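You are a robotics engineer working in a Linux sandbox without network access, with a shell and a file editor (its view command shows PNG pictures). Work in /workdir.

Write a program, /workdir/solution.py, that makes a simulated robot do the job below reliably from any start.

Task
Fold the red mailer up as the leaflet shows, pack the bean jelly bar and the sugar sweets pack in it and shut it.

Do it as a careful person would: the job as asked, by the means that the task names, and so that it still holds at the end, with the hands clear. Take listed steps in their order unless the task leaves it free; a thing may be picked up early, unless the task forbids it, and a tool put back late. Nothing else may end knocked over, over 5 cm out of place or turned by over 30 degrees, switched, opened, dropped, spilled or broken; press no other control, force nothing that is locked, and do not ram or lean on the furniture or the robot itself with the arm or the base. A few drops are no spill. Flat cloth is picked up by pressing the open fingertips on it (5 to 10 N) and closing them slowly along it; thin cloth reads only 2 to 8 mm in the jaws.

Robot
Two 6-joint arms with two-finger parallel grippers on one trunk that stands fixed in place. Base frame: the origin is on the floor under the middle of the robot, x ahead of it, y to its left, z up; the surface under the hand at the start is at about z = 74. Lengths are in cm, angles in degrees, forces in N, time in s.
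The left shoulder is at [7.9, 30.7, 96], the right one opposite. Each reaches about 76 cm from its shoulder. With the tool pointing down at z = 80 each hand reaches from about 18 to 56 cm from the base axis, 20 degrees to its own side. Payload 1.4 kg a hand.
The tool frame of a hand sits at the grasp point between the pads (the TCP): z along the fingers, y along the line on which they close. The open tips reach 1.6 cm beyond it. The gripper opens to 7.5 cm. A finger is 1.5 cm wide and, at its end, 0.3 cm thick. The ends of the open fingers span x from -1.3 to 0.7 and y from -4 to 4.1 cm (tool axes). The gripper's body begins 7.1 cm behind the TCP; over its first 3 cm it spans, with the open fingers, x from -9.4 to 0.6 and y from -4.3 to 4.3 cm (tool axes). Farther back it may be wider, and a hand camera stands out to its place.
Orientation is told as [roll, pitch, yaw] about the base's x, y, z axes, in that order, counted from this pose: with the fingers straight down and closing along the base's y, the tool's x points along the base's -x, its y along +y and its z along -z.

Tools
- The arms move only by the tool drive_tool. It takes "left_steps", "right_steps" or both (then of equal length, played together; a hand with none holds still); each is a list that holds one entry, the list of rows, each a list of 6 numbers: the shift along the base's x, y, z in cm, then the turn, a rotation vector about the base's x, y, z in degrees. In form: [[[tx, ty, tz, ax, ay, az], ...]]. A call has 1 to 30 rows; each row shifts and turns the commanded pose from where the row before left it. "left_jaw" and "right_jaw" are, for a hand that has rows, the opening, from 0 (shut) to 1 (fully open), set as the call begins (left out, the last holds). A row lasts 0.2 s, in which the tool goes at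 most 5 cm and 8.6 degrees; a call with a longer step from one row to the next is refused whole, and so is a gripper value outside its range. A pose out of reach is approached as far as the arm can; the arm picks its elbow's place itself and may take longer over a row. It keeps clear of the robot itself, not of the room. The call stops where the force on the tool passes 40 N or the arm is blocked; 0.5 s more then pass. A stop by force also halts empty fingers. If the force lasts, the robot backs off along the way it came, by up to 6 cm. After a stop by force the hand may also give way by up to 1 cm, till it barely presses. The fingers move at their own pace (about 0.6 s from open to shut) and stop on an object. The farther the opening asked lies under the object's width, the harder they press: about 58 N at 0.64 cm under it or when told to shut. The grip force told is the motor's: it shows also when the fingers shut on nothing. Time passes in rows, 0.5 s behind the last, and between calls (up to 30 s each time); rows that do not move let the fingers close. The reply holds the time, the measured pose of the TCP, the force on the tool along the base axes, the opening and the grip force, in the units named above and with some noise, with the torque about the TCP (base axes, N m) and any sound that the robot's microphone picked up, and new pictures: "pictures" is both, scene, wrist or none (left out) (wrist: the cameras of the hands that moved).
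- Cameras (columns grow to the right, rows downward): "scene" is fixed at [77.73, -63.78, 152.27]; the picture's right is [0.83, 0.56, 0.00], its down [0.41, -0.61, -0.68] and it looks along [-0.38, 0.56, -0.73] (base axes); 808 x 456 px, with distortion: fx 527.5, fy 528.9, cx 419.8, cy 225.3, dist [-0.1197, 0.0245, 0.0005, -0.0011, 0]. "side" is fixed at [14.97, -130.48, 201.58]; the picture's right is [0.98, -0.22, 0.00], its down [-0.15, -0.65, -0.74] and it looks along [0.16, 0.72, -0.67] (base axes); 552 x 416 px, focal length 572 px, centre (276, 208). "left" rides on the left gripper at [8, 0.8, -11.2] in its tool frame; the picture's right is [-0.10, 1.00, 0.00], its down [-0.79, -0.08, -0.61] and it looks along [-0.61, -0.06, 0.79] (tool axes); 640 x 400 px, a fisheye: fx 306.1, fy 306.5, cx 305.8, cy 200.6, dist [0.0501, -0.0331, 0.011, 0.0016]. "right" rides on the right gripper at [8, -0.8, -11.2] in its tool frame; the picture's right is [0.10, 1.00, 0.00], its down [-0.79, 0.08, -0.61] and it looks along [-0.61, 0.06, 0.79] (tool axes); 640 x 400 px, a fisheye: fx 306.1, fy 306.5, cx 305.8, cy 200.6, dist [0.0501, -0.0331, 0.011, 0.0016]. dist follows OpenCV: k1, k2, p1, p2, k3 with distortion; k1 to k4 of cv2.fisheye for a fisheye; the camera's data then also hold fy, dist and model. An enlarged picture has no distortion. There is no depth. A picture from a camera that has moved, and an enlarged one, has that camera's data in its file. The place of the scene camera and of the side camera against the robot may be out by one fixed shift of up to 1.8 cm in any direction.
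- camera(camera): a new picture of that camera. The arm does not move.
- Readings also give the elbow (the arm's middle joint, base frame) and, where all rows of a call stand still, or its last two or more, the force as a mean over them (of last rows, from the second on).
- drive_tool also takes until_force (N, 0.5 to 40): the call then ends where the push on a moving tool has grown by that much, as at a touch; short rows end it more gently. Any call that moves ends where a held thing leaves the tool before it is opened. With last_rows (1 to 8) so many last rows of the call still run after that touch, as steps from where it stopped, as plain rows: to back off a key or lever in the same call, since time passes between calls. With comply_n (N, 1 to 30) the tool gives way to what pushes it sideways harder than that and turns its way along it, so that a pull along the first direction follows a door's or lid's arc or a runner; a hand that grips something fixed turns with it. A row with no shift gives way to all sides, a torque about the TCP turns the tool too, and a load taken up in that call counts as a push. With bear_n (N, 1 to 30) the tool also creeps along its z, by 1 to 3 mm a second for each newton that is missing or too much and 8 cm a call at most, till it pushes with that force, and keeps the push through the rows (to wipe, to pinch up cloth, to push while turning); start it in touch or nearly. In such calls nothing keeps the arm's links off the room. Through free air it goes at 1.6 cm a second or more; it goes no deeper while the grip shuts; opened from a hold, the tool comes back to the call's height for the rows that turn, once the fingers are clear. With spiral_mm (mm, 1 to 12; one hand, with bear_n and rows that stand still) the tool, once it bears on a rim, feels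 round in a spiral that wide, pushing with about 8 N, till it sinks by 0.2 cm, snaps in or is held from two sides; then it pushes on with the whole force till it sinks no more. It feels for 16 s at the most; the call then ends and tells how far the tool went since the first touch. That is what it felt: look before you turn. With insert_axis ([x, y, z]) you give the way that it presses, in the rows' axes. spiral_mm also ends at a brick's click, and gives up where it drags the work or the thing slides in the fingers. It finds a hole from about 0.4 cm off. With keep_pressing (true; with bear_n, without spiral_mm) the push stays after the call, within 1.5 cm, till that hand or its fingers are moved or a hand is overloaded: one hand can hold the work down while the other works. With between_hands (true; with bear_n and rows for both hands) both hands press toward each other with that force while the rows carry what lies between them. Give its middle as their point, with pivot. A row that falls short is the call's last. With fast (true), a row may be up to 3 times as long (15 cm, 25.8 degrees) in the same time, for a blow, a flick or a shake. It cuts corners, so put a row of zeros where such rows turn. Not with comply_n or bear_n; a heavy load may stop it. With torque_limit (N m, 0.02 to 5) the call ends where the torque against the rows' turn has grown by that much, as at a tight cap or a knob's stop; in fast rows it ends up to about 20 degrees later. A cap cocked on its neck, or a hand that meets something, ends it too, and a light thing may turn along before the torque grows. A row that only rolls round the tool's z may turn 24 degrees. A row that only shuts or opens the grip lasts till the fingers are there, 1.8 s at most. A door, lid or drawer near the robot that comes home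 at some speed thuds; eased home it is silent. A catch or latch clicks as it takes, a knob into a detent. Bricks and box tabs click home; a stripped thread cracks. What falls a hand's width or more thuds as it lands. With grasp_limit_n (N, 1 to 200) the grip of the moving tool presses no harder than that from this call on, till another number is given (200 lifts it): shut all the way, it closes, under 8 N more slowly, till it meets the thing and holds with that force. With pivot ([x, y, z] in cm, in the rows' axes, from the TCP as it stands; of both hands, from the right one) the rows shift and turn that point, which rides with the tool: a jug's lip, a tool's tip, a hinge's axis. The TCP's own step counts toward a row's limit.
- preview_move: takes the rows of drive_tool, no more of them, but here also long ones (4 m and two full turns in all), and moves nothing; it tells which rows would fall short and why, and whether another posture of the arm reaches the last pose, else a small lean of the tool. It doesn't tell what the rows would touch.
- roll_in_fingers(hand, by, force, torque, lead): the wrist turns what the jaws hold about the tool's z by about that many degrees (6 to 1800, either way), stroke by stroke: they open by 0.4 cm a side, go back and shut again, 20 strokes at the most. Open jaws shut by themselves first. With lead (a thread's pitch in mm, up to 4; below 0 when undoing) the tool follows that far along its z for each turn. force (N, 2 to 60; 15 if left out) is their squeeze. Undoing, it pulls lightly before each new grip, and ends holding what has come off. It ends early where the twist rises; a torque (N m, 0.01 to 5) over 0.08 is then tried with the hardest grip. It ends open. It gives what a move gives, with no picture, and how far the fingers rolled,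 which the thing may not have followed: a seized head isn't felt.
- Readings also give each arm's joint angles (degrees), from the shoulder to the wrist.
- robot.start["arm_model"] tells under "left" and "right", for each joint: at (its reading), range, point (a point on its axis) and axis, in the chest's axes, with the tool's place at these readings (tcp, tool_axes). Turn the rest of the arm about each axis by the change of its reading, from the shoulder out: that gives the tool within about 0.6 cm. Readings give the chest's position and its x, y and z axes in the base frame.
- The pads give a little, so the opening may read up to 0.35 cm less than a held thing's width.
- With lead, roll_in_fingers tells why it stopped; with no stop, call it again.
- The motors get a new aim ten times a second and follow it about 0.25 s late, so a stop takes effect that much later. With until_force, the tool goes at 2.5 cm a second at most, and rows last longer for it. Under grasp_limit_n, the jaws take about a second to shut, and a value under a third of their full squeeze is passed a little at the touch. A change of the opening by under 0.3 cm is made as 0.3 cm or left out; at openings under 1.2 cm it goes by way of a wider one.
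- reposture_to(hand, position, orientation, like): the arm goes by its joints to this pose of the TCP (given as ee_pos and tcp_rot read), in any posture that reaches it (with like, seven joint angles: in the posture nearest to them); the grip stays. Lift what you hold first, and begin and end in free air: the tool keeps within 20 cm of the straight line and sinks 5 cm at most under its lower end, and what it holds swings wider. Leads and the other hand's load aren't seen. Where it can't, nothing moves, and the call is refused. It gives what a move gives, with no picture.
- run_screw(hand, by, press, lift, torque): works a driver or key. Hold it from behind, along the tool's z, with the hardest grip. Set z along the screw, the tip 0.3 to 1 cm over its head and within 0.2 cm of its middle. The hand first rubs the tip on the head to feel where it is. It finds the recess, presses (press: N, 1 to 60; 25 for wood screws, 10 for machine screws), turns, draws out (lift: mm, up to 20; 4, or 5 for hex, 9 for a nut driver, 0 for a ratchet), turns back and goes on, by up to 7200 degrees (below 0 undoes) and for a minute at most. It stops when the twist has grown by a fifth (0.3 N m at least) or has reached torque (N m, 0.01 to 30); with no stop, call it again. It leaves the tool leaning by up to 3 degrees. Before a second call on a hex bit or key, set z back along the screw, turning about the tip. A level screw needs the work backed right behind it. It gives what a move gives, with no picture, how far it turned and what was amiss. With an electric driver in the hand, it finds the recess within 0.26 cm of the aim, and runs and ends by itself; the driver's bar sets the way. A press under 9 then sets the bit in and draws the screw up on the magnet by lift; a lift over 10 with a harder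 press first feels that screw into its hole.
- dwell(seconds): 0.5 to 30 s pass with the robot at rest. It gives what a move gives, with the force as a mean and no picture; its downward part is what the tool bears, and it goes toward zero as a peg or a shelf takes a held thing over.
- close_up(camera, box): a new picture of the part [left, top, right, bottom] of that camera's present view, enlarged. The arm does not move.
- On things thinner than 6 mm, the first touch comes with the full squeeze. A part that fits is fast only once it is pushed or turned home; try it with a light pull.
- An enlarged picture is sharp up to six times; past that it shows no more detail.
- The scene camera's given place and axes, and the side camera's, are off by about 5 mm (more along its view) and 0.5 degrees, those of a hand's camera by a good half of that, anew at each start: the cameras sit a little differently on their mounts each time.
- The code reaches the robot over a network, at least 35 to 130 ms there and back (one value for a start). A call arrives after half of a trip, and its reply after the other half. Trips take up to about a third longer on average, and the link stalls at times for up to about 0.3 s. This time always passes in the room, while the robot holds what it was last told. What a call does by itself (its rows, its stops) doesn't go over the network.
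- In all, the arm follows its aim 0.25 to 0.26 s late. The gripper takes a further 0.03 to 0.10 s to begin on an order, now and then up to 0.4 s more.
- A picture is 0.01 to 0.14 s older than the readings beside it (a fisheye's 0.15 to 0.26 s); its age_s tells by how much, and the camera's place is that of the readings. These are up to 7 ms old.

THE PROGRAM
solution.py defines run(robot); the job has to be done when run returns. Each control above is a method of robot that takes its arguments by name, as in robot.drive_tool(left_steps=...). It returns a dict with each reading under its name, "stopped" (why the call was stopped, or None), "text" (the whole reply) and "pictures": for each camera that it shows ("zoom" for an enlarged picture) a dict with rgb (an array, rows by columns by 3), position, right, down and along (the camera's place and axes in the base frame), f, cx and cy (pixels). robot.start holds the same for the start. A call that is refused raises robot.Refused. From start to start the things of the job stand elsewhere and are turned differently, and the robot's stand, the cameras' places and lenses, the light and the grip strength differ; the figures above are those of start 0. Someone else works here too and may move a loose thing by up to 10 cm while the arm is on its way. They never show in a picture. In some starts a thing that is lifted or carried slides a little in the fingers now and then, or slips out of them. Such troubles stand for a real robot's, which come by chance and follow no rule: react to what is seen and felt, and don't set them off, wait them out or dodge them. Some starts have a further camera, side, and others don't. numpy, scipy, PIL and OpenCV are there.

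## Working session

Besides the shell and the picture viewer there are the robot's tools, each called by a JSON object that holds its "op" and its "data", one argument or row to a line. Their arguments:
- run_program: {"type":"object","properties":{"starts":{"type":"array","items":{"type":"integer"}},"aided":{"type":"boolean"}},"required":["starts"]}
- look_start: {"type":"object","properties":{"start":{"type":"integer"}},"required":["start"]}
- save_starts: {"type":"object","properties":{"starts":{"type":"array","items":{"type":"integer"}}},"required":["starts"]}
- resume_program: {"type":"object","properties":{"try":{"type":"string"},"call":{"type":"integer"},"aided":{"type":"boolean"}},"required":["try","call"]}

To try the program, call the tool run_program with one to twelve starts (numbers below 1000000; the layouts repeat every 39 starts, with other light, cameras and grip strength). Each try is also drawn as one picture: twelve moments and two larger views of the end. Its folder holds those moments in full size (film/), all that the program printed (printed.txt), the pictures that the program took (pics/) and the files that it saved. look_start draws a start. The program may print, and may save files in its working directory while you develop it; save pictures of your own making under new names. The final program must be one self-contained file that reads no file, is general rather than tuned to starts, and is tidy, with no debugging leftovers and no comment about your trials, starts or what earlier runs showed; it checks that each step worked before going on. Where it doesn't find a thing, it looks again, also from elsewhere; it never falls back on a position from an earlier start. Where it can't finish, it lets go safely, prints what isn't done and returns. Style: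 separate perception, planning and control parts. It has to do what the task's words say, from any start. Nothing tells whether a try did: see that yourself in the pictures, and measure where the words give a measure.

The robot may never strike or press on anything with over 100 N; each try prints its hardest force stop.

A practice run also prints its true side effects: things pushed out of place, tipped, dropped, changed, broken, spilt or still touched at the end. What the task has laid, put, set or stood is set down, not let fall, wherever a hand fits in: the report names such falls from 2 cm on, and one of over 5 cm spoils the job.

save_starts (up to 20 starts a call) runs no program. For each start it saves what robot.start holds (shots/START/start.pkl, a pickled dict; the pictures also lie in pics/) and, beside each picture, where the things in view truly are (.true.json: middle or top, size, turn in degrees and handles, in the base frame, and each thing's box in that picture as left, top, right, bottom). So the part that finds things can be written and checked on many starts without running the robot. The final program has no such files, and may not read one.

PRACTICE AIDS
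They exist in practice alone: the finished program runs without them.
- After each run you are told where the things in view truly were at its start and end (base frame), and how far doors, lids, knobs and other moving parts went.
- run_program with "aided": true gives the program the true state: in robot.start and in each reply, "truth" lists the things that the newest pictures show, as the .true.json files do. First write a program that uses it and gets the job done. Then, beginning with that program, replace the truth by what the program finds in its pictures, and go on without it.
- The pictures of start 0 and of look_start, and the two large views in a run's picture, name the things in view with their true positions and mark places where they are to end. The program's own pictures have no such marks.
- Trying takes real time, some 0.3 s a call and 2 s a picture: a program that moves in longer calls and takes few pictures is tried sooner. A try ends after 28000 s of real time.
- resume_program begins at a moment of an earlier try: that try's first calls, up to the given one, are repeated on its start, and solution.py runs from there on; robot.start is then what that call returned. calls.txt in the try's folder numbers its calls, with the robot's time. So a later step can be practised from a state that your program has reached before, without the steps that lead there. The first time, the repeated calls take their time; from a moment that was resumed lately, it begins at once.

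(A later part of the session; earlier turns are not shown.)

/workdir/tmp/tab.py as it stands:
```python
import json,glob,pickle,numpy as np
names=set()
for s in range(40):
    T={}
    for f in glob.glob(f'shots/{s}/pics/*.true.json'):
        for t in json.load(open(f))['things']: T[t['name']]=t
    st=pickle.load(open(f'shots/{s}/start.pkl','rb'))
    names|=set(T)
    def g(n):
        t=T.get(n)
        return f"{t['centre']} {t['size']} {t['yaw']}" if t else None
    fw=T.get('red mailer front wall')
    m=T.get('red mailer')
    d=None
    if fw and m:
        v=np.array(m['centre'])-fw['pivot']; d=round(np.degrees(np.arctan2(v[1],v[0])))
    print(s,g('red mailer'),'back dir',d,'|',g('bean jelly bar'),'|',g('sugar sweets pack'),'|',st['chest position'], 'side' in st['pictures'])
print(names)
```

```bash
cd /workdir; for r in 008_start12 009_start12 010_start8 011_start8; do echo == $r; sed -n '/^def run/,$p' runs/$r/solution.py; cat runs/$r/log.txt; done | cut -c1-220
```

```text
== 008_start12
def run(robot):
    g = Rig(robot); M = g.mailer(); X, Y = M[:3, 0], M[:3, 1]; Mi = inverse(M)
    RL = tool_axes(unit(-EZ + 0.45 * X - 0.15 * Y), -Y)
    H = tip_pose(RL, apply(M, [-7, 3.5, CARD]))
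    g.path({'left': shift(H, [0, 0, 7]), 'right': down(apply(M, [12, -12, 16]))}, joint=True, step=4, jaw={'left': 0, 'right': 0})
    localize(g, 'left', M)
    settle(g, 'left', shift(H, [0, 0, 0.6]))
    g.path({'left': shift(H, [0, 0, -3.5])}, step=1, hold=3)
    s = 'right'
    def at(y, z, lean=5): return tip_pose(tool_axes(-cosd(lean) * EZ + sind(lean) * Y, X), apply(M, [7, y, z]))
    def rep(tag):
        g.zoom(apply(M, [0, -3, 3]), 45); g.state(tag); log('      ', apply(Mi, tip(g.pose(s))), g.force(s) @ M[:3, :3])
    def arc(a, r, lean=5): return at(-HALF_DEPTH - r * cosd(a) - .3, r * sind(a) - 0.15 , lean)
    g.path({s: at(-14, 7)}, joint=True, step=4)
    localize(g, s, M)
    settle(g, s, at(-14, .6))
    g.path({s: at(-14, -.7)}, step=.7)
    g.path({s: at(-11.5, -.5)}, step=.5, hold=2); rep('push')
    g.path({s: [at(-11.3, 1.5), at(-10.8, 2.5)]}, step=.4, hold=2); rep('lift')
    g.path({s: [at(-9.5, 3.6), at(-8.5, 4.2)]}, step=.4, hold=2); rep('60')
    g.path({s: [at(-11, 3.2), at(-14, 2.0)]}, step=1, hold=2); rep('free')
    robot.dwell(seconds=10); rep('later')
    for a, lean in ((90, 15), (110, 30), (130, 45)):
        g.path({s: [arc(b, 4.8, min(lean, max(5, b - 80))) for b in range(50, a + 1, 10)]}, step=.7, hold=2); rep(f'to {a}')
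        if a == 110: robot.dwell(seconds=10); rep('held')
        g.path({s: [arc(b, 4.8, min(lean, max(5, b - 80))) for b in range(a, 40, -10)] + [at(-14, 2)]}, step=1, hold=2); rep('free')
        robot.dwell(seconds=10); rep('later')
    robot.dwell(seconds=30); rep('later')
 localize left 146 0.41 [-0.02, 0.78, -0.28] [0.59, 3.81, -1.04]
 localize right 97 0.37 [0.32, -0.11, -0.3] [-0.95, -1.35, 3.34]
[14] push t=18.3 [43.9, -1.2, 74.1] -86.0 tilt 0 {}
       [7.33, -12.83, -0.27] [1.88, -5.33, 3.14]
[16] lift t=21.3 [44.1, -1.3, 74.1] -85.0 tilt 0 {}
       [7.04, -11.36, 1.94] [-0.28, -0.6, -1.99]
[18] 60 t=24.0 [44.1, -1.3, 74.1] -85.0 tilt 0 {}
       [6.9, -8.75, 4.06] [1.92, -3.12, -0.21]
[20] free t=26.5 [44.1, -1.3, 74.1] -85.0 tilt 0 {}
       [7.1, -14.01, 1.69] [-1.96, 2.91, -1.58]
[21] later t=26.5 [44.1, -1.3, 74.1] -85.0 tilt 0 {}
       [7.1, -14.01, 1.69] [-1.96, 2.91, -1.58]
[23] to 90 t=41.2 [44.1, -1.3, 74.1] -85.0 tilt 0 {}
       [7.21, -7.17, 4.24] [-2.25, 3.34, -1.24]
[25] free t=44.3 [44.1, -1.3, 74.1] -85.0 tilt 0 {}
       [7.2, -14.01, 1.65] [-1.88, 3.04, -1.58]
[26] later t=44.3 [44.2, -1.3, 74.1] -85.0 tilt 0 {}
       [7.2, -14.01, 1.65] [-1.88, 3.04, -1.58]
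[28] to 110 t=59.8 [44.2, -1.3, 74.1] -85.0 tilt 0 {}
       [7.12, -5.37, 4.03] [-1.99, 2.88, -1.48]
[29] held t=59.8 [44.2, -1.3, 74.1] -85.0 tilt 0 {}
       [7.12, -5.37, 4.03] [-1.99, 2.88, -1.48]
[31] free t=74.5 [44.2, -1.3, 74.1] -85.0 tilt 0 {}
       [7.17, -14.03, 1.81] [-1.8, 3.24, -1.51]
[32] later t=74.5 [44.2, -1.3, 74.1] -85.0 tilt 0 {}
       [7.17, -14.03, 1.81] [-1.8, 3.24, -1.51]
[34] to 130 t=90.8 [44.2, -1.3, 74.1] -85.0 tilt 0 {}
       [7.01, -3.79, 3.79] [0.62, 0.25, 1.5]
[36] free t=95.4 [44.2, -1.3, 74.1] -85.0 tilt 0 {}
       [7.12, -14.15, 1.72] [-2.14, 2.99, -1.64]
[37] later t=95.4 [44.2, -1.3, 74.1] -85.0 tilt 0 {}
       [7.12, -14.15, 1.72] [-2.14, 2.99, -1.64]
[38] later t=95.4 [44.2, -1.4, 74.1] -85.0 tilt 0 {}
       [7.12, -14.15, 1.72] [-2.14, 2.99, -1.64]
== 009_start12
def run(robot):
    g = Rig(robot); M = g.mailer(); X, Y = M[:3, 0], M[:3, 1]; Mi = inverse(M)
    RL = tool_axes(unit(-EZ + 0.55 * X + 0.1 * Y), -Y)
    H = tip_pose(RL, apply(M, [2, 4.5, CARD]))
    g.path({'left': shift(H, [0, 0, 7]), 'right': down(apply(M, [14, -14, 16]))}, joint=True, step=4, jaw={'left': 0, 'right': 0})
    localize(g, 'left', M)
    settle(g, 'left', shift(H, [0, 0, 0.6]))
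    g.path({'left': shift(H, [0, 0, -5])}, step=1, hold=3)
    log(g.force('left'))
    s = 'right'
    def rep(tag):
        g.zoom(apply(M, [3, -9, 3]), 25); g.state(tag); log('      ', apply(Mi, tip(g.pose(s), loc)), g.force(s) @ M[:3, :3])
    first = True
    for name, jaw, which, lean, push in (('inner', 1, 1, 12, 2.5), ('inner', 1, 1, 25, 2.5), ('shut', 0, 0, 0, 2.5), ('shut', 0, 0, 11, 2.5), ('inner', 1, 1, 12, 4), ('shut', 0, 0, 0, 4)):
        R = tool_axes(-cosd(lean) * EZ + sind(lean) * Y, X)
        sy = np.sign(R[:, 1] @ Y)
        loc = vec(0, -sy * 3.75, 1.6) if jaw else vec(0, sy * 0.3, 1.6)
        def at(y, z): return tip_pose(R, apply(M, [4, y, z]), loc)
        g.path({s: at(-14, 6)}, joint=True, step=4, jaw={s: jaw})
        localize(g, s, M)
        settle(g, s, at(-13.6, .6))
        g.path({s: at(-13.6, -.7)}, step=.7)
        g.path({s: at(-13 + push, -.5)}, step=.5, hold=2); rep(f'{name} {lean} {push} push')
        g.path({s: [at(-13 + push, 1.0), at(-13 + push, 2.2)]}, step=.3, hold=2); rep('lift')
        g.path({s: [at(-14.5, 2.0)]}, step=1, hold=2); rep('free')
        if g.angles()['front'] > 3: break
 localize left 116 0.34 [0.28, 1.35, -0.97] [2.06, 3.91, -0.92]
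[-6.21, 5.64, 12.3]
 localize right 85 0.34 [-0.43, 0.96, -0.14] [-1.47, -1.03, 3.12]
[16] inner 12 2.5 push t=21.1 [45.1, -2.7, 74.1] -86.0 tilt 0 {}
       [4.12, -12.69, -0.11] [1.5, -7.08, 4.07]
[18] lift t=24.0 [45.1, -2.7, 74.1] -86.0 tilt 0 {}
       [4.94, -12.64, 0.74] [-1.91, -0.29, -5.74]
[20] free t=26.1 [45.1, -2.7, 74.1] -86.0 tilt 0 {}
       [3.99, -14.5, 1.72] [-1.99, 2.9, -0.94]
 localize right 119 0.34 [-1.01, 1.38, -0.09] [-2.09, -1.08, 2.77]
[29] inner 25 2.5 push t=35.4 [45.1, -2.7, 74.1] -86.0 tilt 0 {}
       [4.24, -12.81, -0.11] [0.9, -8.12, 8.23]
[31] lift t=38.3 [45.3, -2.8, 74.1] -86.0 tilt 0 {'front': 0.6}
       [4.4, -11.38, 1.49] [-0.41, 0.02, -2.08]
[33] free t=40.5 [45.3, -2.8, 74.1] -86.0 tilt 0 {'front': 0.6}
       [4.23, -14.62, 1.52] [-2.52, 2.73, -1.77]
 localize right 66 0.36 [-1.29, 1.26, -0.16] [-0.3, -1.12, 3.27]
[42] shut 0 2.5 push t=50.2 [45.3, -2.9, 74.1] -86.0 tilt 0 {}
       [4.1, -12.8, -0.09] [1.44, -7.93, 3.79]
[44] lift t=53.2 [45.4, -2.9, 74.1] -85.0 tilt 0 {'front': 1.0}
       [4.13, -11.14, 1.64] [-0.55, 0.11, -1.78]
[46] free t=55.5 [45.4, -2.9, 74.1] -85.0 tilt 0 {'front': 1.0}
       [4.06, -14.6, 1.62] [-2.64, 3.54, -1.79]
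 localize right 64 0.4 [-1.34, 1.77, -0.38] [-1.17, -1.35, 2.64]
[54] shut 11 2.5 push t=63.9 [45.4, -3.0, 74.1] -85.0 tilt 0 {'front': 0.9}
       [4.11, -12.57, -0.32] [0.72, -7.79, 5.44]
[56] lift t=66.8 [45.6, -3.1, 74.1] -85.0 tilt 0 {'front': 1.3}
       [4.13, -11.1, 1.48] [-0.25, -0.36, -2.37]
[58] free t=69.0 [45.6, -3.1, 74.1] -85.0 tilt 0 {'front': 1.3}
       [4.11, -14.54, 1.73] [-2.26, 3.4, -1.6]
 localize right 75 0.39 [-1.65, 2.14, -0.32] [-1.42, -1.16, 2.67]
[67] inner 12 4 push t=78.8 [45.7, -3.1, 74.2] -85.0 tilt 0 {'front': 1.2}
       [4.51, -12.62, -0.33] [1.47, -8.99, 4.24]
[69] lift t=81.8 [45.9, -3.1, 74.3] -85.0 tilt 1 {'front': 3.9, 'back': 1.3}
       [4.74, -12.37, 0.57] [-1.19, -3.94, -4.57]
[71] free t=84.1 [45.9, -3.3, 74.1] -84.0 tilt 0 {'front': 1.0}
       [4.2, -14.52, 1.67] [-2.22, 2.98, -1.57]
 localize right 61 0.42 [-1.92, 1.82, -0.38] [0.16, -1.23, 2.07]
[79] shut 0 4 push t=93.1 [45.9, -3.4, 74.1] -84.0 tilt 0 {'front': 0.8}
       [4.01, -12.72, -0.28] [0.67, -9.18, 3.06]
[81] lift t=96.0 [46.2, -3.5, 74.3] -84.0 tilt 1 {'front': 4.5, 'back': 1.4}
       [4.34, -12.34, 0.73] [-1.09, -4.72, -3.6]
[83] free t=98.4 [46.2, -3.6, 74.1] -84.0 tilt 0 {}
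       [4.14, -14.75, 1.65] [-2.21, 3.43, -1.71]
== 010_start8
def run(robot):
    g = Rig(robot); data = []
    s = 'left'
    g.path({s: down(vec(30, 38, 86))}, joint=True, step=4, jaw={s: 0})
    for p, yaw, lean, ld in (((32, 38), 0, 0, 0), ((33, 8), -40, 30, -60), ((42, 42), 60, 35, 30)):
        H = tip_pose(down(0, yaw, lean, ld)[:3, :3], vec(*p, 74))
        g.path({s: shift(H, [0, 0, 5])}, joint=True, step=3)
        g.path({s: shift(H, [0, 0, 1])}, step=1)
        for d in ([0, 0, 0], [0, 0, -1], [0, 0, -2], [0, 0, -3], [0, 0, -4], [0, 0, -5], [1.2, 0, -5], [-1.2, 0, -5], [0, 1.2, -5], [0, -1.2, -5], [0, 0, -5], [0, 0, -5], [0, 0, -3], [0, 0, -1]):
            r = g.path({s: shift(H, d)}, step=1, hold=4)
            data.append((g.cmd[s], g.read(s), r[s + '_mean force'], r[s + '_torque']))
            log(d, tip(g.read(s)) - tip(H), backward(s, g.cmd[s])[0] - backward(s, g.read(s))[0], g.force(s), r[s + '_torque'])
        g.path({s: shift(H, [0, 0, 6])}, step=2)
    pickle.dump(data, open('data.pkl', 'wb'))
[0, 0, 0] [0.15, 0.19, 0.34] [0.02, 0.63, 0.14, -0.35, -0.41, 0.12] [-0.72, 0.37, 1.46] [0.05, 0.05, -0.02]
[0, 0, -1] [0.23, 0.24, -0.17] [0.1, 1.54, 0.28, -1.2, -0.35, 0.2] [-0.61, 0.25, 6.93] [-0.03, -0.07, -0.04]
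[0, 0, -2] [0.24, 0.23, -0.25] [0.07, 3.16, 0.57, -3.22, -0.38, 0.17] [-2.88, 0.29, 13.76] [-0.06, -0.11, -0.02]
[0, 0, -3] [0.23, 0.23, -0.36] [0.01, 4.56, 1.07, -5.51, -0.48, 0.11] [-2.84, -0.1, 22.04] [-0.07, -0.13, -0.06]
[0, 0, -4] [0.26, 0.26, -0.45] [0.01, 5.81, 1.89, -8.17, -0.54, 0.11] [-2.65, -0.36, 29.28] [-0.13, -0.11, -0.01]
[0, 0, -5] [0.04, 0.26, -0.79] [0.07, 6.7, 2.33, -10.53, -0.61, 0.17] [-2.19, -0.7, 34.79] [-0.11, -0.18, -0.04]
[1.2, 0, -5] [0.18, 0.19, -0.66] [0.01, 6.42, 2.03, -12.03, -1.33, 0.09] [-2.08, -0.22, 33.22] [-0.13, -0.1, -0.03]
[-1.2, 0, -5] [-0.29, 0.31, -0.87] [-0.63, 6.58, 3.17, -10.03, -1.31, -0.82] [1.83, -1.94, 35.95] [-0.08, -0.03, 0.05]
[0, 1.2, -5] [-0.05, 0.52, -0.81] [-0.85, 6.52, 2.31, -11.05, 0.51, -0.96] [-0.92, -3.89, 34.21] [-0.06, -0.08, -0.02]
[0, -1.2, -5] [-0.1, 0.04, -0.77] [0.59, 6.35, 2.91, -11.05, -2.88, 0.49] [0.8, 1.86, 33.93] [-0.19, 0.01, 0.02]
[0, 0, -5] [-0.01, 0.34, -0.76] [-0.71, 6.56, 2.48, -10.75, -2.28, -0.71] [-0.27, -2.48, 34.24] [-0.02, -0.1, 0.05]
[0, 0, -5] [-0.01, 0.34, -0.76] [-0.66, 6.55, 2.51, -10.78, -2.18, -0.66] [0.09, -2.05, 33.93] [0.0, -0.11, -0.04]
[0, 0, -3] [0.21, 0.36, -0.37] [-0.52, 3.77, 2.15, -6.69, -1.85, -0.51] [2.73, -1.02, 21.1] [-0.05, 0.07, 0.05]
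[0, 0, -1] [0.2, 0.35, -0.19] [-0.3, 1.03, 0.91, -1.88, -1.43, -0.3] [3.74, -0.23, 6.03] [0.0, 0.05, 0.0]
  stopped: stopped in row 2 (left hand): the force on the tool passed its limit at 40 N (the readings are from after the stop); the commanded pose is now the measured one
== 011_start8
def run(robot):
    g = Rig(robot); data = []
    s = 'left'
    g.path({s: down(vec(30, 38, 86))}, joint=True, step=4, jaw={s: 0})
    for p, yaw, lean, ld in (((32, 38), 0, 0, 0), ((33, 8), -40, 30, -60), ((42, 42), 60, 35, 30), ((58, 36), 0, 10, 0), ((45, 50), -60, 30, 110)):
        H = tip_pose(down(0, yaw, lean, ld)[:3, :3], vec(*p, 74))
        g.path({s: shift(H, [0, 0, 5])}, joint=True, step=3)
        g.path({s: shift(H, [0, 0, 1])}, step=1)
        for d in ([0, 0, 0], [0, 0, -1], [0, 0, -2], [0, 0, -3], [0, 0, -4], [1.2, 0, -4], [-1.2, 0, -4], [0, 1.2, -4], [0, -1.2, -4], [0, 0, -4], [0, 0, -4], [0, 0, -3], [0, 0, -1]):
            r = g.path({s: shift(H, d)}, step=.4, hold=4)
            data.append((g.cmd[s], g.read(s), g.force(s), r[s + '_torque']))
            log(d, tip(g.read(s)) - tip(H), backward(s, g.cmd[s])[0] - backward(s, g.read(s))[0], g.force(s), r[s + '_torque'])
        g.path({s: shift(H, [0, 0, 6])}, step=2)
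    pickle.dump(data, open('data.pkl', 'wb'))
[0, 0, 0] [0.18, 0.21, 0.35] [0.03, 0.6, 0.23, -0.4, -0.41, 0.23] [-0.79, 0.39, 1.48] [0.05, 0.05, -0.02]
[0, 0, -1] [0.26, 0.27, -0.17] [0.14, 1.48, 0.38, -1.25, -0.35, 0.24] [-1.6, 0.08, 6.44] [-0.05, -0.08, -0.03]
[0, 0, -2] [0.28, 0.25, -0.26] [0.07, 3.08, 0.68, -3.25, -0.38, 0.27] [-2.73, 0.24, 14.13] [-0.06, -0.11, -0.02]
[0, 0, -3] [0.28, 0.24, -0.35] [-0.01, 4.51, 1.21, -5.59, -0.48, 0.19] [-2.87, -0.46, 21.39] [-0.08, -0.1, -0.05]
[0, 0, -4] [0.29, 0.27, -0.47] [0.0, 5.73, 1.96, -8.17, -0.54, 0.2] [-2.55, -0.38, 29.33] [-0.13, -0.06, -0.02]
[1.2, 0, -4] [0.33, 0.22, -0.48] [0.06, 5.26, 1.6, -9.64, -1.23, 0.15] [-2.18, 0.07, 26.95] [-0.17, -0.05, 0.01]
[-1.2, 0, -4] [0.02, 0.39, -0.5] [-0.55, 5.58, 2.91, -7.68, -1.13, -0.65] [1.84, -1.93, 29.35] [-0.06, 0.02, 0.06]
[0, 1.2, -4] [0.19, 0.58, -0.47] [-0.88, 5.63, 1.9, -8.7, 0.5, -0.98] [-1.03, -3.65, 28.88] [0.0, -0.11, -0.02]
[0, -1.2, -4] [0.28, 0.09, -0.46] [0.56, 5.23, 2.78, -8.69, -2.83, 0.47] [0.62, 2.44, 28.31] [-0.2, 0.04, 0.0]
[0, 0, -4] [0.26, 0.42, -0.45] [-0.49, 5.57, 2.17, -8.38, -1.92, -0.49] [-0.3, -2.11, 28.21] [-0.04, -0.07, 0.02]
[0, 0, -4] [0.26, 0.42, -0.45] [-0.49, 5.57, 2.17, -8.38, -1.92, -0.49] [-0.19, -1.95, 28.18] [-0.04, -0.06, 0.05]
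[0, 0, -3] [0.25, 0.39, -0.35] [-0.41, 3.87, 2.09, -6.56, -1.7, -0.4] [1.15, -0.9, 20.95] [0.01, 0.07, 0.01]
[0, 0, -1] [0.25, 0.36, -0.18] [-0.26, 0.96, 1.08, -2.0, -1.33, -0.26] [2.39, -0.13, 6.46] [0.0, 0.05, 0.05]
[0, 0, 0] [0.32, -0.04, 0.81] [-0.04, 1.6, 0.24, -1.21, -0.55, -0.07] [-1.29, 1.66, 8.53] [0.2, 0.11, 0.02]
[0, 0, -1] [0.3, -0.04, 0.7] [0.25, 3.5, 0.4, -3.31, 0.04, -0.07] [-3.99, 4.82, 17.31] [0.21, 0.19, -0.02]
[0, 0, -2] [0.31, -0.05, 0.59] [0.58, 5.38, 0.5, -5.33, 0.71, -0.12] [-7.74, 9.43, 28.86] [0.3, 0.2, -0.04]
  stopped: stopped in row 5 (left hand): the force on the tool passed its limit at 41 N (the readings are from after the stop); the commanded pose is now the measured one
[0, 0, -3] [-0.14, -0.07, 0.78] [0.0, 0.0, 0.0, 0.0, 0.0, 0.0] [-10.34, 12.51, 37.63] [0.08, 0.1, -0.02]
  stopped: stopped in row 9 (left hand): the force on the tool passed its limit at 43 N (the readings are from after the stop); the commanded pose is now the measured one
[0, 0, -4] [-0.64, 0.08, 0.75] [0.0, 0.0, 0.0, 0.0, 0.0, 0.0] [-0.3, 1.2, 5.7] [0.13, 0.09, -0.02]
  stopped: stopped in row 9 (left hand): the force on the tool passed its limit at 42 N (the readings are from after the stop); the commanded pose is now the measured one
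[1.2, 0, -4] [-1.27, 0.32, 0.65] [0.0, 0.0, 0.0, 0.0, 0.0, 0.0] [-0.9, 1.9, 4.1] [0.08, 0.11, -0.02]
  stopped: stopped in row 8 (left hand): the force on the tool passed its limit at 42 N (the readings are from after the stop); the commanded pose is now the measured one
[-1.2, 0, -4] [-2.04, 0.51, 0.68] [0.0, 0.0, 0.0, 0.0, 0.0, 0.0] [-0.3, 1.3, 2.6] [0.05, 0.04, -0.01]
  stopped: stopped in row 10 (left hand): the force on the tool passed its limit at 46 N (the readings are from after the stop); the commanded pose is now the measured one
[0, 1.2, -4] [-2.88, 0.77, 0.59] [0.0, 0.0, 0.0, 0.0, 0.0, 0.0] [-0.6, 1.5, 5.7] [0.03, 0.14, 0.01]
  stopped: stopped in row 9 (left hand): the force on the tool passed its limit at 44 N (the readings are from after the stop); the commanded pose is now the measured one
[0, -1.2, -4] [-3.87, 1.08, 0.54] [0.0, 0.0, 0.0, 0.0, 0.0, 0.0] [-0.9, 2.4, 7.0] [0.07, 0.16, -0.05]
  stopped: stopped in row 9 (left hand): the force on the tool passed its limit at 44 N (the readings are from after the stop); the commanded pose is now the measured one
[0, 0, -4] [-4.6, 1.25, 0.62] [0.0, 0.0, 0.0, 0.0, 0.0, 0.0] [0.2, 0.4, 2.6] [-0.04, 0.11, 0.01]
  stopped: stopped in row 11 (left hand): the force on the tool passed its limit at 42 N (the readings are from after the stop); the commanded pose is now the measured one
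[0, 0, -4] [-4.17, 1.1, 0.57] [0.0, 0.0, 0.0, 0.0, 0.0, 0.0] [-0.1, 0.2, 2.7] [0.03, 0.11, -0.01]
  stopped: stopped in row 11 (left hand): the force on the tool passed its limit at 43 N (the readings are from after the stop); the commanded pose is now the measured one
[0, 0, -3] [-3.84, 0.99, 0.53] [0.0, 0.0, 0.0, 0.0, 0.0, 0.0] [-0.3, 2.0, 5.3] [0.09, 0.37, -0.06]
[0, 0, -1] [-3.68, 1.06, 0.29] [0.73, 4.06, -0.15, -11.68, 4.37, -1.99] [-5.4, 10.54, 34.74] [0.35, 0.57, 0.03]
[0, 0, 0] [0.64, 0.04, 0.87] [-1.26, 1.23, 1.29, -2.07, -1.99, 0.42] [-6.41, -2.23, 16.11] [-0.07, 0.29, 0.04]
[0, 0, -1] [0.68, 0.01, 0.76] [-1.34, 3.29, 1.41, -4.26, -2.04, 0.36] [-11.83, -3.74, 27.0] [-0.18, 0.44, 0.0]
  stopped: stopped in row 4 (left hand): the force on the tool passed its limit at 42 N (the readings are from after the stop); the commanded pose is now the measured one
[0, 0, -2] [0.62, -0.11, 0.95] [0.0, 0.0, 0.0, 0.0, 0.0, 0.0] [-0.9, -0.4, 5.4] [0.02, 0.13, -0.04]
  stopped: stopped in row 9 (left hand): the force on the tool passed its limit at 44 N (the readings are from after the stop); the commanded pose is now the measured one
[0, 0, -3] [0.56, -0.11, 0.99] [0.0, 0.0, 0.0, 0.0, 0.0, 0.0] [-2.0, -1.8, 5.8] [-0.02, 0.16, 0.01]
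  stopped: stopped in row 9 (left hand): the force on the tool passed its limit at 44 N (the readings are from after the stop); the commanded pose is now the measured one
[0, 0, -4] [0.44, -0.13, 0.96] [0.0, 0.0, 0.0, 0.0, 0.0, 0.0] [-3.1, -1.3, 5.9] [-0.04, 0.13, 0.01]
  stopped: stopped in row 7 (left hand): the force on the tool passed its limit at 41 N (the readings are from after the stop); the commanded pose is now the measured one
[1.2, 0, -4] [0.36, -0.18, 1.0] [0.0, 0.0, 0.0, 0.0, 0.0, 0.0] [0.9, -0.2, 3.4] [0.01, 0.13, 0.04]
  stopped: stopped in row 10 (left hand): the force on the tool passed its limit at 45 N (the readings are from after the stop); the commanded pose is now the measured one
[-1.2, 0, -4] [0.26, -0.18, 1.03] [0.0, 0.0, 0.0, 0.0, 0.0, 0.0] [-0.8, -0.6, 5.5] [-0.02, 0.13, 0.01]
  stopped: stopped in row 7 (left hand): the force on the tool passed its limit at 41 N (the readings are from after the stop); the commanded pose is now the measured one
[0, 1.2, -4] [0.23, -0.23, 1.04] [0.0, 0.0, 0.0, 0.0, 0.0, 0.0] [-1.1, -2.0, 5.7] [-0.02, 0.15, 0.0]
  stopped: stopped in row 8 (left hand): the force on the tool passed its limit at 42 N (the readings are from after the stop); the commanded pose is now the measured one
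[0, -1.2, -4] [0.21, -0.38, 1.06] [0.0, 0.0, 0.0, 0.0, 0.0, 0.0] [-1.7, -1.4, 3.7] [-0.01, 0.15, -0.01]
  stopped: stopped in row 8 (left hand): the force on the tool passed its limit at 40 N (the readings are from after the stop); the commanded pose is now the measured one
[0, 0, -4] [0.05, -0.45, 1.01] [0.0, 0.0, 0.0, 0.0, 0.0, 0.0] [-3.9, -2.0, 4.2] [-0.02, 0.12, 0.02]
  stopped: stopped in row 8 (left hand): the force on the tool passed its limit at 41 N (the readings are from after the stop); the commanded pose is now the measured one
[0, 0, -4] [-0.04, -0.54, 1.0] [0.0, 0.0, 0.0, 0.0, 0.0, 0.0] [-1.2, -0.6, 5.4] [-0.02, 0.14, 0.0]
  stopped: stopped in row 8 (left hand): the force on the tool passed its limit at 42 N (the readings are from after the stop); the commanded pose is now the measured one
[0, 0, -3] [-0.16, -0.69, 0.98] [0.0, 0.0, 0.0, 0.0, 0.0, 0.0] [-1.5, -1.2, 4.4] [-0.02, 0.07, 0.05]
[0, 0, -1] [-0.12, -0.61, 0.69] [0.2, 4.24, -0.8, -3.15, 2.17, 0.52] [-17.35, -3.89, 31.58] [-0.22, 0.35, -0.13]
[0, 0, 0] [0.03, 0.36, 0.27] [0.29, 0.34, -0.08, -0.03, -0.29, -0.11] [-1.2, 0.49, 1.99] [-0.05, -0.01, 0.01]
[0, 0, -1] [0.07, 0.37, 0.18] [0.3, 1.13, 0.43, -1.22, -0.28, -0.1] [6.54, 1.16, 5.82] [-0.03, 0.15, 0.03]
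[0, 0, -2] [0.08, 0.36, 0.1] [0.29, 1.92, 0.94, -2.53, -0.27, -0.02] [6.81, 1.14, 8.52] [-0.04, 0.19, 0.02]
[0, 0, -3] [0.06, 0.37, 0.05] [0.3, 2.98, 1.0, -3.65, -0.26, -0.0] [4.23, 0.84, 10.99] [-0.03, 0.24, -0.01]
[0, 0, -4] [0.06, 0.38, -0.06] [0.31, 3.98, 1.03, -4.68, -0.26, 0.01] [0.63, 0.46, 13.02] [-0.03, 0.24, 0.01]
  !! out of reach left -0.5 [-6.3, 85.06, 23.85, 61.15, 88.91, -6.2]
[1.2, 0, -4] [1.3, 0.49, 0.52] [0.41, 5.81, -1.58, -3.3, -0.28, 0.09] [-7.66, -0.34, 15.15] [-0.04, 0.15, 0.01]
[-1.2, 0, -4] [-0.28, 0.39, -0.17] [0.2, 3.29, 2.35, -3.89, -0.33, -0.13] [6.65, 0.92, 10.18] [-0.04, 0.24, 0.0]
[0, 1.2, -4] [-0.01, 0.76, -0.07] [-0.39, 4.42, 0.09, -4.32, 0.1, -0.68] [-9.01, -2.74, 12.48] [0.01, 0.1, 0.06]
[0, -1.2, -4] [0.05, 0.22, -0.03] [1.04, 3.84, 1.4, -4.8, -1.18, 1.02] [2.81, 2.43, 13.63] [-0.09, 0.31, -0.05]
[0, 0, -4] [0.0, 0.5, -0.05] [0.07, 4.22, 0.55, -4.42, -1.38, -0.04] [-7.61, -0.99, 12.65] [0.04, 0.12, 0.05]
[0, 0, -4] [0.0, 0.5, -0.05] [0.07, 4.22, 0.56, -4.42, -1.39, -0.13] [-7.34, -0.65, 12.68] [0.03, 0.07, 0.04]
[0, 0, -3] [0.0, 0.51, 0.02] [0.11, 3.15, 0.57, -3.38, -1.29, -0.09] [-3.28, -0.31, 9.83] [0.03, 0.13, 0.05]
[0, 0, -1] [-0.05, 0.49, 0.18] [0.14, 1.6, -0.54, -0.73, -1.18, -0.07] [-8.44, -0.89, 4.2] [0.07, 0.02, 0.04]
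[0, 0, 0] [0.51, -0.08, 0.42] [0.11, 0.54, 0.8, -0.45, 1.06, 0.05] [-0.97, -0.92, 2.83] [-0.13, -0.04, 0.03]
[0, 0, -1] [0.57, -0.05, 0.35] [-0.05, 1.53, 0.9, -1.67, 0.47, 0.09] [-5.06, -2.25, 6.4] [-0.14, -0.02, 0.02]
[0, 0, -2] [0.58, -0.04, 0.27] [-0.44, 2.32, 1.0, -3.01, -0.75, 0.1] [-4.43, -3.22, 8.79] [-0.14, 0.03, 0.01]
[0, 0, -3] [0.56, -0.05, 0.19] [-0.75, 3.11, 1.17, -4.58, -1.69, 0.16] [-4.85, -5.26, 11.96] [-0.17, 0.07, 0.01]
[0, 0, -4] [0.57, -0.05, 0.09] [-1.1, 3.65, 1.66, -6.41, -2.83, -0.18] [-4.91, -6.17, 14.64] [-0.23, 0.08, -0.01]
[1.2, 0, -4] [0.62, -0.09, 0.03] [-0.97, 3.39, 1.05, -8.18, -3.15, -0.46] [-6.7, -6.17, 14.5] [-0.16, 0.05, 0.02]
[-1.2, 0, -4] [0.52, -0.05, 0.13] [-1.64, 3.37, 2.5, -4.77, -3.64, -0.53] [4.05, -7.03, 13.64] [-0.16, 0.09, 0.09]
[0, 1.2, -4] [0.55, 0.08, 0.09] [-2.5, 3.72, 1.3, -7.18, -2.85, -1.05] [-5.04, -10.1, 15.36] [-0.09, 0.07, 0.04]
[0, -1.2, -4] [0.58, -0.21, 0.1] [-0.1, 3.25, 1.92, -5.56, -4.03, 0.49] [-0.53, -2.49, 12.35] [-0.14, 0.14, 0.01]
[0, 0, -4] [0.55, -0.06, 0.09] [-1.47, 3.39, 1.42, -6.0, -4.05, -0.74] [-3.06, -7.25, 13.81] [-0.04, 0.04, 0.08]
[0, 0, -4] [0.55, -0.06, 0.09] [-1.47, 3.39, 1.42, -6.0, -4.05, -0.74] [-2.99, -7.05, 13.97] [-0.09, 0.01, 0.11]
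[0, 0, -3] [0.57, -0.07, 0.17] [-1.46, 2.01, 1.89, -5.09, -3.93, -0.66] [2.59, -6.21, 10.05] [-0.04, 0.1, 0.06]
[0, 0, -1] [0.58, -0.04, 0.36] [-0.85, 0.31, 1.8, -2.41, -2.07, -0.23] [5.17, -3.53, 4.43] [0.0, 0.03, 0.05]
```

```bash
cd /workdir; python3 tmp/tab.py | cut -c1-150
```

```text
0 [33.7, -12.4, 74.1] [21.6, 13.3, 0.3] -80.0 back dir 10 | [48.9, 19.3, 74.9] [14.0, 4.5, 1.9] 72.0 | [55.3, -33.0, 74.9] [11.0, 5.2, 1.8] 94.0 | [-0
1 [38.4, 13.3, 74.1] [21.6, 13.3, 0.3] -139.0 back dir -49 | [28.5, 40.2, 74.9] [14.0, 4.5, 1.9] 104.0 | [40.8, -32.3, 74.9] [11.0, 5.2, 1.8] -41.0 | 
2 [35.8, 10.4, 74.1] [21.6, 13.3, 0.3] -127.0 back dir -37 | [51.9, 41.3, 74.9] [14.0, 4.5, 1.9] -161.0 | [34.2, -24.0, 74.9] [11.0, 5.2, 1.8] -46.0 |
3 [41.5, 0.1, 74.1] [21.6, 13.3, 0.3] -118.0 back dir -28 | [59.3, 24.3, 74.9] [14.0, 4.5, 1.9] 141.0 | [44.5, -32.8, 74.9] [11.0, 5.2, 1.8] -173.0 | 
4 [42.6, 4.4, 74.1] [21.6, 13.3, 0.3] -89.0 back dir None | [62.5, 32.5, 74.9] [14.0, 4.5, 1.9] 159.0 | [57.9, -27.8, 74.9] [11.0, 5.2, 1.8] -153.0 | 
5 [48.2, -7.3, 74.1] [21.6, 13.3, 0.3] 73.0 back dir None | [62.0, 37.3, 74.9] [14.0, 4.5, 1.9] 104.0 | [58.8, -39.5, 74.9] [11.0, 5.2, 1.8] -85.0 | [
6 [46.6, 15.0, 74.1] [21.6, 13.3, 0.3] -146.0 back dir -55 | [57.1, 40.2, 74.9] [14.0, 4.5, 1.9] 151.0 | [41.4, -30.4, 74.9] [11.0, 5.2, 1.8] 99.0 | [
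7 [44.2, -16.1, 74.1] [21.6, 13.3, 0.3] -124.0 back dir -33 | [40.1, 14.2, 74.9] [14.0, 4.5, 1.9] -105.0 | [50.3, -48.3, 74.9] [11.0, 5.2, 1.8] 144.0 
8 [41.2, -12.3, 74.1] [21.6, 13.3, 0.3] -102.0 back dir -12 | [53.4, 21.4, 74.9] [14.0, 4.5, 1.9] 106.0 | [53.4, -49.1, 74.9] [11.0, 5.2, 1.8] 80.0 | 
9 [38.7, -14.6, 74.1] [21.6, 13.3, 0.3] -65.0 back dir 25 | [49.0, 28.7, 74.9] [14.0, 4.5, 1.9] -178.0 | [38.6, -44.0, 74.9] [11.0, 5.2, 1.8] -160.0 |
10 [44.5, -3.0, 74.1] [21.6, 13.3, 0.3] -155.0 back dir -64 | [60.5, 34.4, 74.9] [14.0, 4.5, 1.9] 18.0 | [50.8, -47.5, 74.9] [11.0, 5.2, 1.8] -141.0 |
11 [38.6, -7.7, 74.1] [21.6, 13.3, 0.3] -93.0 back dir -3 | [48.5, 24.5, 74.9] [14.0, 4.5, 1.9] -112.0 | [49.5, -49.6, 74.9] [11.0, 5.2, 1.8] -12.0 | 
12 [43.7, -1.0, 74.1] [21.6, 13.3, 0.3] -86.0 back dir 3 | [51.2, 23.9, 74.9] [14.0, 4.5, 1.9] 130.0 | [42.2, -33.6, 74.9] [11.0, 5.2, 1.8] 109.0 | [-
13 [35.5, 11.1, 74.1] [21.6, 13.3, 0.3] 156.0 back dir None | [38.8, 47.3, 74.9] [14.0, 4.5, 1.9] 43.0 | [47.3, -32.5, 74.9] [11.0, 5.2, 1.8] 57.0 | [
14 [30.6, -2.6, 74.1] [21.6, 13.3, 0.3] -66.0 back dir 23 | [55.0, 23.1, 74.9] [14.0, 4.5, 1.9] -47.0 | [29.0, -34.7, 74.9] [11.0, 5.2, 1.8] 41.0 | [0
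15 [37.2, -4.1, 74.1] [21.6, 13.3, 0.3] -1.0 back dir 89 | [40.8, 40.4, 74.9] [14.0, 4.5, 1.9] 106.0 | [52.7, -25.3, 74.9] [11.0, 5.2, 1.8] 88.0 | [-0
16 [38.6, -3.2, 74.1] [21.6, 13.3, 0.3] -55.0 back dir None | [65.7, 22.2, 74.9] [14.0, 4.5, 1.9] -22.0 | [45.2, -31.6, 74.9] [11.0, 5.2, 1.8] -176.0 
17 [30.4, -12.6, 74.1] [21.6, 13.3, 0.3] -110.0 back dir -20 | [39.4, 30.1, 74.9] [14.0, 4.5, 1.9] 108.0 | [37.8, -56.8, 74.9] [11.0, 5.2, 1.8] 141.0 
18 [39.9, 5.2, 74.1] [21.6, 13.3, 0.3] -63.0 back dir 27 | [50.4, 46.3, 74.9] [14.0, 4.5, 1.9] -165.0 | [57.3, -25.8, 74.9] [11.0, 5.2, 1.8] 140.0 | [
19 [42.9, -1.6, 74.1] [21.6, 13.3, 0.3] 63.0 back dir 153 | [28.8, 31.8, 74.9] [14.0, 4.5, 1.9] 9.0 | [30.5, -48.5, 74.9] [11.0, 5.2, 1.8] -51.0 | [-0
20 [37.8, -4.8, 74.1] [21.6, 13.3, 0.3] -115.0 back dir -25 | [56.3, 29.6, 74.9] [14.0, 4.5, 1.9] -80.0 | [61.9, -43.7, 74.9] [11.0, 5.2, 1.8] -116.0 
21 [42.8, -3.2, 74.1] [21.6, 13.3, 0.3] -130.0 back dir None | [59.8, 28.8, 74.9] [14.0, 4.5, 1.9] 160.0 | [51.5, -38.9, 74.9] [11.0, 5.2, 1.8] 103.0 
22 [40.0, -3.9, 74.1] [21.6, 13.3, 0.3] -64.0 back dir 26 | [57.0, 26.3, 74.9] [14.0, 4.5, 1.9] -178.0 | [39.9, -37.0, 74.9] [11.0, 5.2, 1.8] 118.0 | 
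23 [26.0, 14.7, 74.1] [21.6, 13.3, 0.3] -105.0 back dir None | [46.5, 39.4, 74.9] [14.0, 4.5, 1.9] -156.0 | [25.3, -37.3, 74.9] [11.0, 5.2, 1.8] 164.0
24 [48.0, -14.9, 74.1] [21.6, 13.3, 0.3] 91.0 back dir None | [45.0, 29.4, 74.9] [14.0, 4.5, 1.9] -28.0 | [49.9, -47.2, 74.9] [11.0, 5.2, 1.8] 41.0 | 
25 [45.3, 24.8, 74.1] [21.6, 13.3, 0.3] 154.0 back dir -116 | [47.8, 47.2, 74.9] [14.0, 4.5, 1.9] -2.0 | [60.5, -8.0, 74.9] [11.0, 5.2, 1.8] -169.0 | 
26 [47.1, 0.8, 74.1] [21.6, 13.3, 0.3] 81.0 back dir None | [67.7, 27.8, 74.9] [14.0, 4.5, 1.9] 81.0 | [60.8, -32.5, 74.9] [11.0, 5.2, 1.8] -103.0 | [
27 [46.8, -2.7, 74.1] [21.6, 13.3, 0.3] -52.0 back dir 37 | [56.4, 26.1, 74.9] [14.0, 4.5, 1.9] -165.0 | [54.6, -31.6, 74.9] [11.0, 5.2, 1.8] 130.0 | 
28 [34.8, 5.5, 74.1] [21.6, 13.3, 0.3] -134.0 back dir -44 | [45.0, 32.3, 74.9] [14.0, 4.5, 1.9] 157.0 | [54.5, -30.6, 74.9] [11.0, 5.2, 1.8] 11.0 | [
29 [42.7, -20.1, 74.1] [21.6, 13.3, 0.3] -63.0 back dir 27 | [52.8, 19.8, 74.9] [14.0, 4.5, 1.9] -139.0 | [58.1, -49.6, 74.9] [11.0, 5.2, 1.8] 125.0 |
30 [43.3, 0.3, 74.1] [21.6, 13.3, 0.3] -130.0 back dir -40 | [55.4, 35.9, 74.9] [14.0, 4.5, 1.9] -27.0 | [49.8, -35.0, 74.9] [11.0, 5.2, 1.8] 91.0 | [
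31 [37.5, -8.8, 74.1] [21.6, 13.3, 0.3] 25.0 back dir None | [36.5, 35.8, 74.9] [14.0, 4.5, 1.9] -13.0 | [56.0, -36.3, 74.9] [11.0, 5.2, 1.8] -120.0 |
32 [32.1, 7.5, 74.1] [21.6, 13.3, 0.3] -52.0 back dir 38 | [57.0, 38.1, 74.9] [14.0, 4.5, 1.9] -135.0 | [45.2, -32.9, 74.9] [11.0, 5.2, 1.8] 138.0 | [
33 [45.0, -7.4, 74.1] [21.6, 13.3, 0.3] 68.0 back dir None | [30.4, 30.4, 74.9] [14.0, 4.5, 1.9] -1.0 | [47.9, -36.5, 74.9] [11.0, 5.2, 1.8] 96.0 | [0
34 [41.9, 0.7, 74.1] [21.6, 13.3, 0.3] -82.0 back dir None | [71.5, 28.5, 74.9] [14.0, 4.5, 1.9] -64.0 | [62.5, -21.6, 74.9] [11.0, 5.2, 1.8] -139.0 |
35 [35.9, -2.1, 74.1] [21.6, 13.3, 0.3] -111.0 back dir -20 | [44.2, 27.8, 74.9] [14.0, 4.5, 1.9] 115.0 | [55.1, -36.5, 74.9] [11.0, 5.2, 1.8] -159.0 
36 [33.4, -7.5, 74.1] [21.6, 13.3, 0.3] -119.0 back dir -29 | [40.5, 31.7, 74.9] [14.0, 4.5, 1.9] -68.0 | [54.6, -39.3, 74.9] [11.0, 5.2, 1.8] -71.0 |
37 [40.0, -15.1, 74.1] [21.6, 13.3, 0.3] -58.0 back dir None | [50.8, 22.9, 74.9] [14.0, 4.5, 1.9] 21.0 | [53.8, -53.4, 74.9] [11.0, 5.2, 1.8] -4.0 | 
38 [43.4, 5.6, 74.1] [21.6, 13.3, 0.3] -99.0 back dir None | [61.3, 26.7, 74.9] [14.0, 4.5, 1.9] 78.0 | [47.4, -25.4, 74.9] [11.0, 5.2, 1.8] -170.0 | 
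39 [33.7, -12.4, 74.1] [21.6, 13.3, 0.3] -80.0 back dir 10 | [48.9, 19.3, 74.9] [14.0, 4.5, 1.9] 72.0 | [55.3, -33.0, 74.9] [11.0, 5.2, 1.8] 94.0 | [0
{'red mailer right inner wall', 'red mailer left inner wall', 'red mailer left wall top', 'red mailer front wall', 'red mailer right outer wall', 'bea
```

```bash
cd /workdir; sed -n '/^def run/,$p' runs/007_start11/solution.py; cut -c1-200 runs/007_start11/log.txt | tail -12; python3 - <<'E'
from PIL import Image
ims=[Image.open(f'/workdir/shots/{s}/pics/000_{c}.png').convert('RGB') for s in (14,17,23) for c in ('scene','side')]
M=Image.new('RGB',(808+552,456*3))
for k,i in enumerate(ims): M.paste(i,((k%2)*808,(k//2)*456))
M.resize((1100,1106)).save('/workdir/tmp/a.png')
E
```

```text
def run(robot):
    g = Rig(robot); M = g.mailer(); X, Y = M[:3, 0], M[:3, 1]; Mi = inverse(M)
    # left hand holds the floor
    RL = down(0, -20, 25, -70)[:3, :3]
    H = tip_pose(RL, apply(M, [-2, 0, CARD]))
    g.path({'left': shift(H, [0, 0, 7]), 'right': down(apply(M, [28, 0, 16]))}, joint=True, step=4, jaw={'left': 0, 'right': 0})
    localize(g, 'left', M)
    settle(g, 'left', shift(H, [0, 0, 1.0]))
    for d in (0, 0.5, 1, 2, 3, 4):
        g.path({'left': shift(H, [0, 0, -d])}, step=1, hold=3)
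        log('press', d, apply(Mi, lowest(g.pose('left'))), turn_of(g.pose('left')[:3, :3] @ RL.T), g.force('left'))
    s = 'right'
    for name, lean, jaw, kind in (('shut flat 30', 30, 0, 'y'), ('open flat 55', 55, 1, 'y'), ('shut edge 35', 35, 0, 'x'), ('shut vertical', 0, 0, 'y')):
        z = -cosd(lean) * EZ - sind(lean) * X
        R = tool_axes(z, -Y if kind == 'y' else X)
        if kind == 'x' and backward(s, tip_pose(R, apply(M, [25, 0, 0])))[1] < 0: R = tool_axes(z, -X)
        gap = 7.5 * jaw
        def at(x, zz):
            T = frame(R, (0, 0, 0)); return frame(R, apply(M, [x, 0, zz]) - lowest(T, gap))
        g.path({s: at(25.5, 6)}, joint=True, step=4, jaw={s: jaw})
        localize(g, s, M)
        settle(g, s, at(25.2, 0.8))
        def rep(tag, pic=False):
            if pic: g.zoom(apply(M, [22, 0, 1]), 18)
            log('  ', name, tag, apply(Mi, lowest(g.pose(s), gap)), g.force(s) @ M[:3, :3]); 
            if pic: g.state('')
        g.path({s: at(25.2, -1.2)}, step=.7, hold=3); rep('down')
        g.path({s: at(23.9, -1.2)}, step=.4, hold=3); rep('edge')
        g.path({s: at(22.4, -1.0)}, step=.4, hold=3); rep('push', True)
        g.path({s: at(22.4, 1.8)}, step=.4, hold=3); rep('lift', True)
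        g.path({s: at(26, 1.8)}, step=1, hold=3); rep('out', True)
        g.path({s: at(27, 7)}, step=2)
[52]  t=65.4 [39.1, -8.6, 74.1] -93.0 tilt 0 {}
   shut edge 35 out [25.88, -0.49, 1.95] [-2.31, -3.14, 1.3]
[54]  t=67.5 [39.1, -8.6, 74.1] -93.0 tilt 0 {}
 localize right 133 0.5 [-0.61, 0.98, -0.19] [-1.67, -4.86, 1.92]
   shut vertical down [25.24, -1.05, -0.19] [0.26, -2.78, 6.56]
   shut vertical edge [24.51, -1.08, -0.21] [3.11, -1.85, 5.35]
   shut vertical push [23.71, -1.04, -0.22] [3.86, -2.57, 4.15]
[64]  t=81.9 [39.1, -8.6, 74.1] -93.0 tilt 0 {}
   shut vertical lift [23.48, -0.07, 1.25] [3.37, 0.06, -2.44]
[66]  t=84.6 [39.1, -8.6, 74.1] -93.0 tilt 0 {'rimR': 2.7, 'outerR': 3.8, 'innerR': 2.5}
   shut vertical out [25.49, -0.11, 1.37] [-0.63, 0.83, -1.18]
[68]  t=86.7 [39.1, -8.6, 74.1] -93.0 tilt 0 {'rimR': 0.9, 'innerR': 1.0}
```

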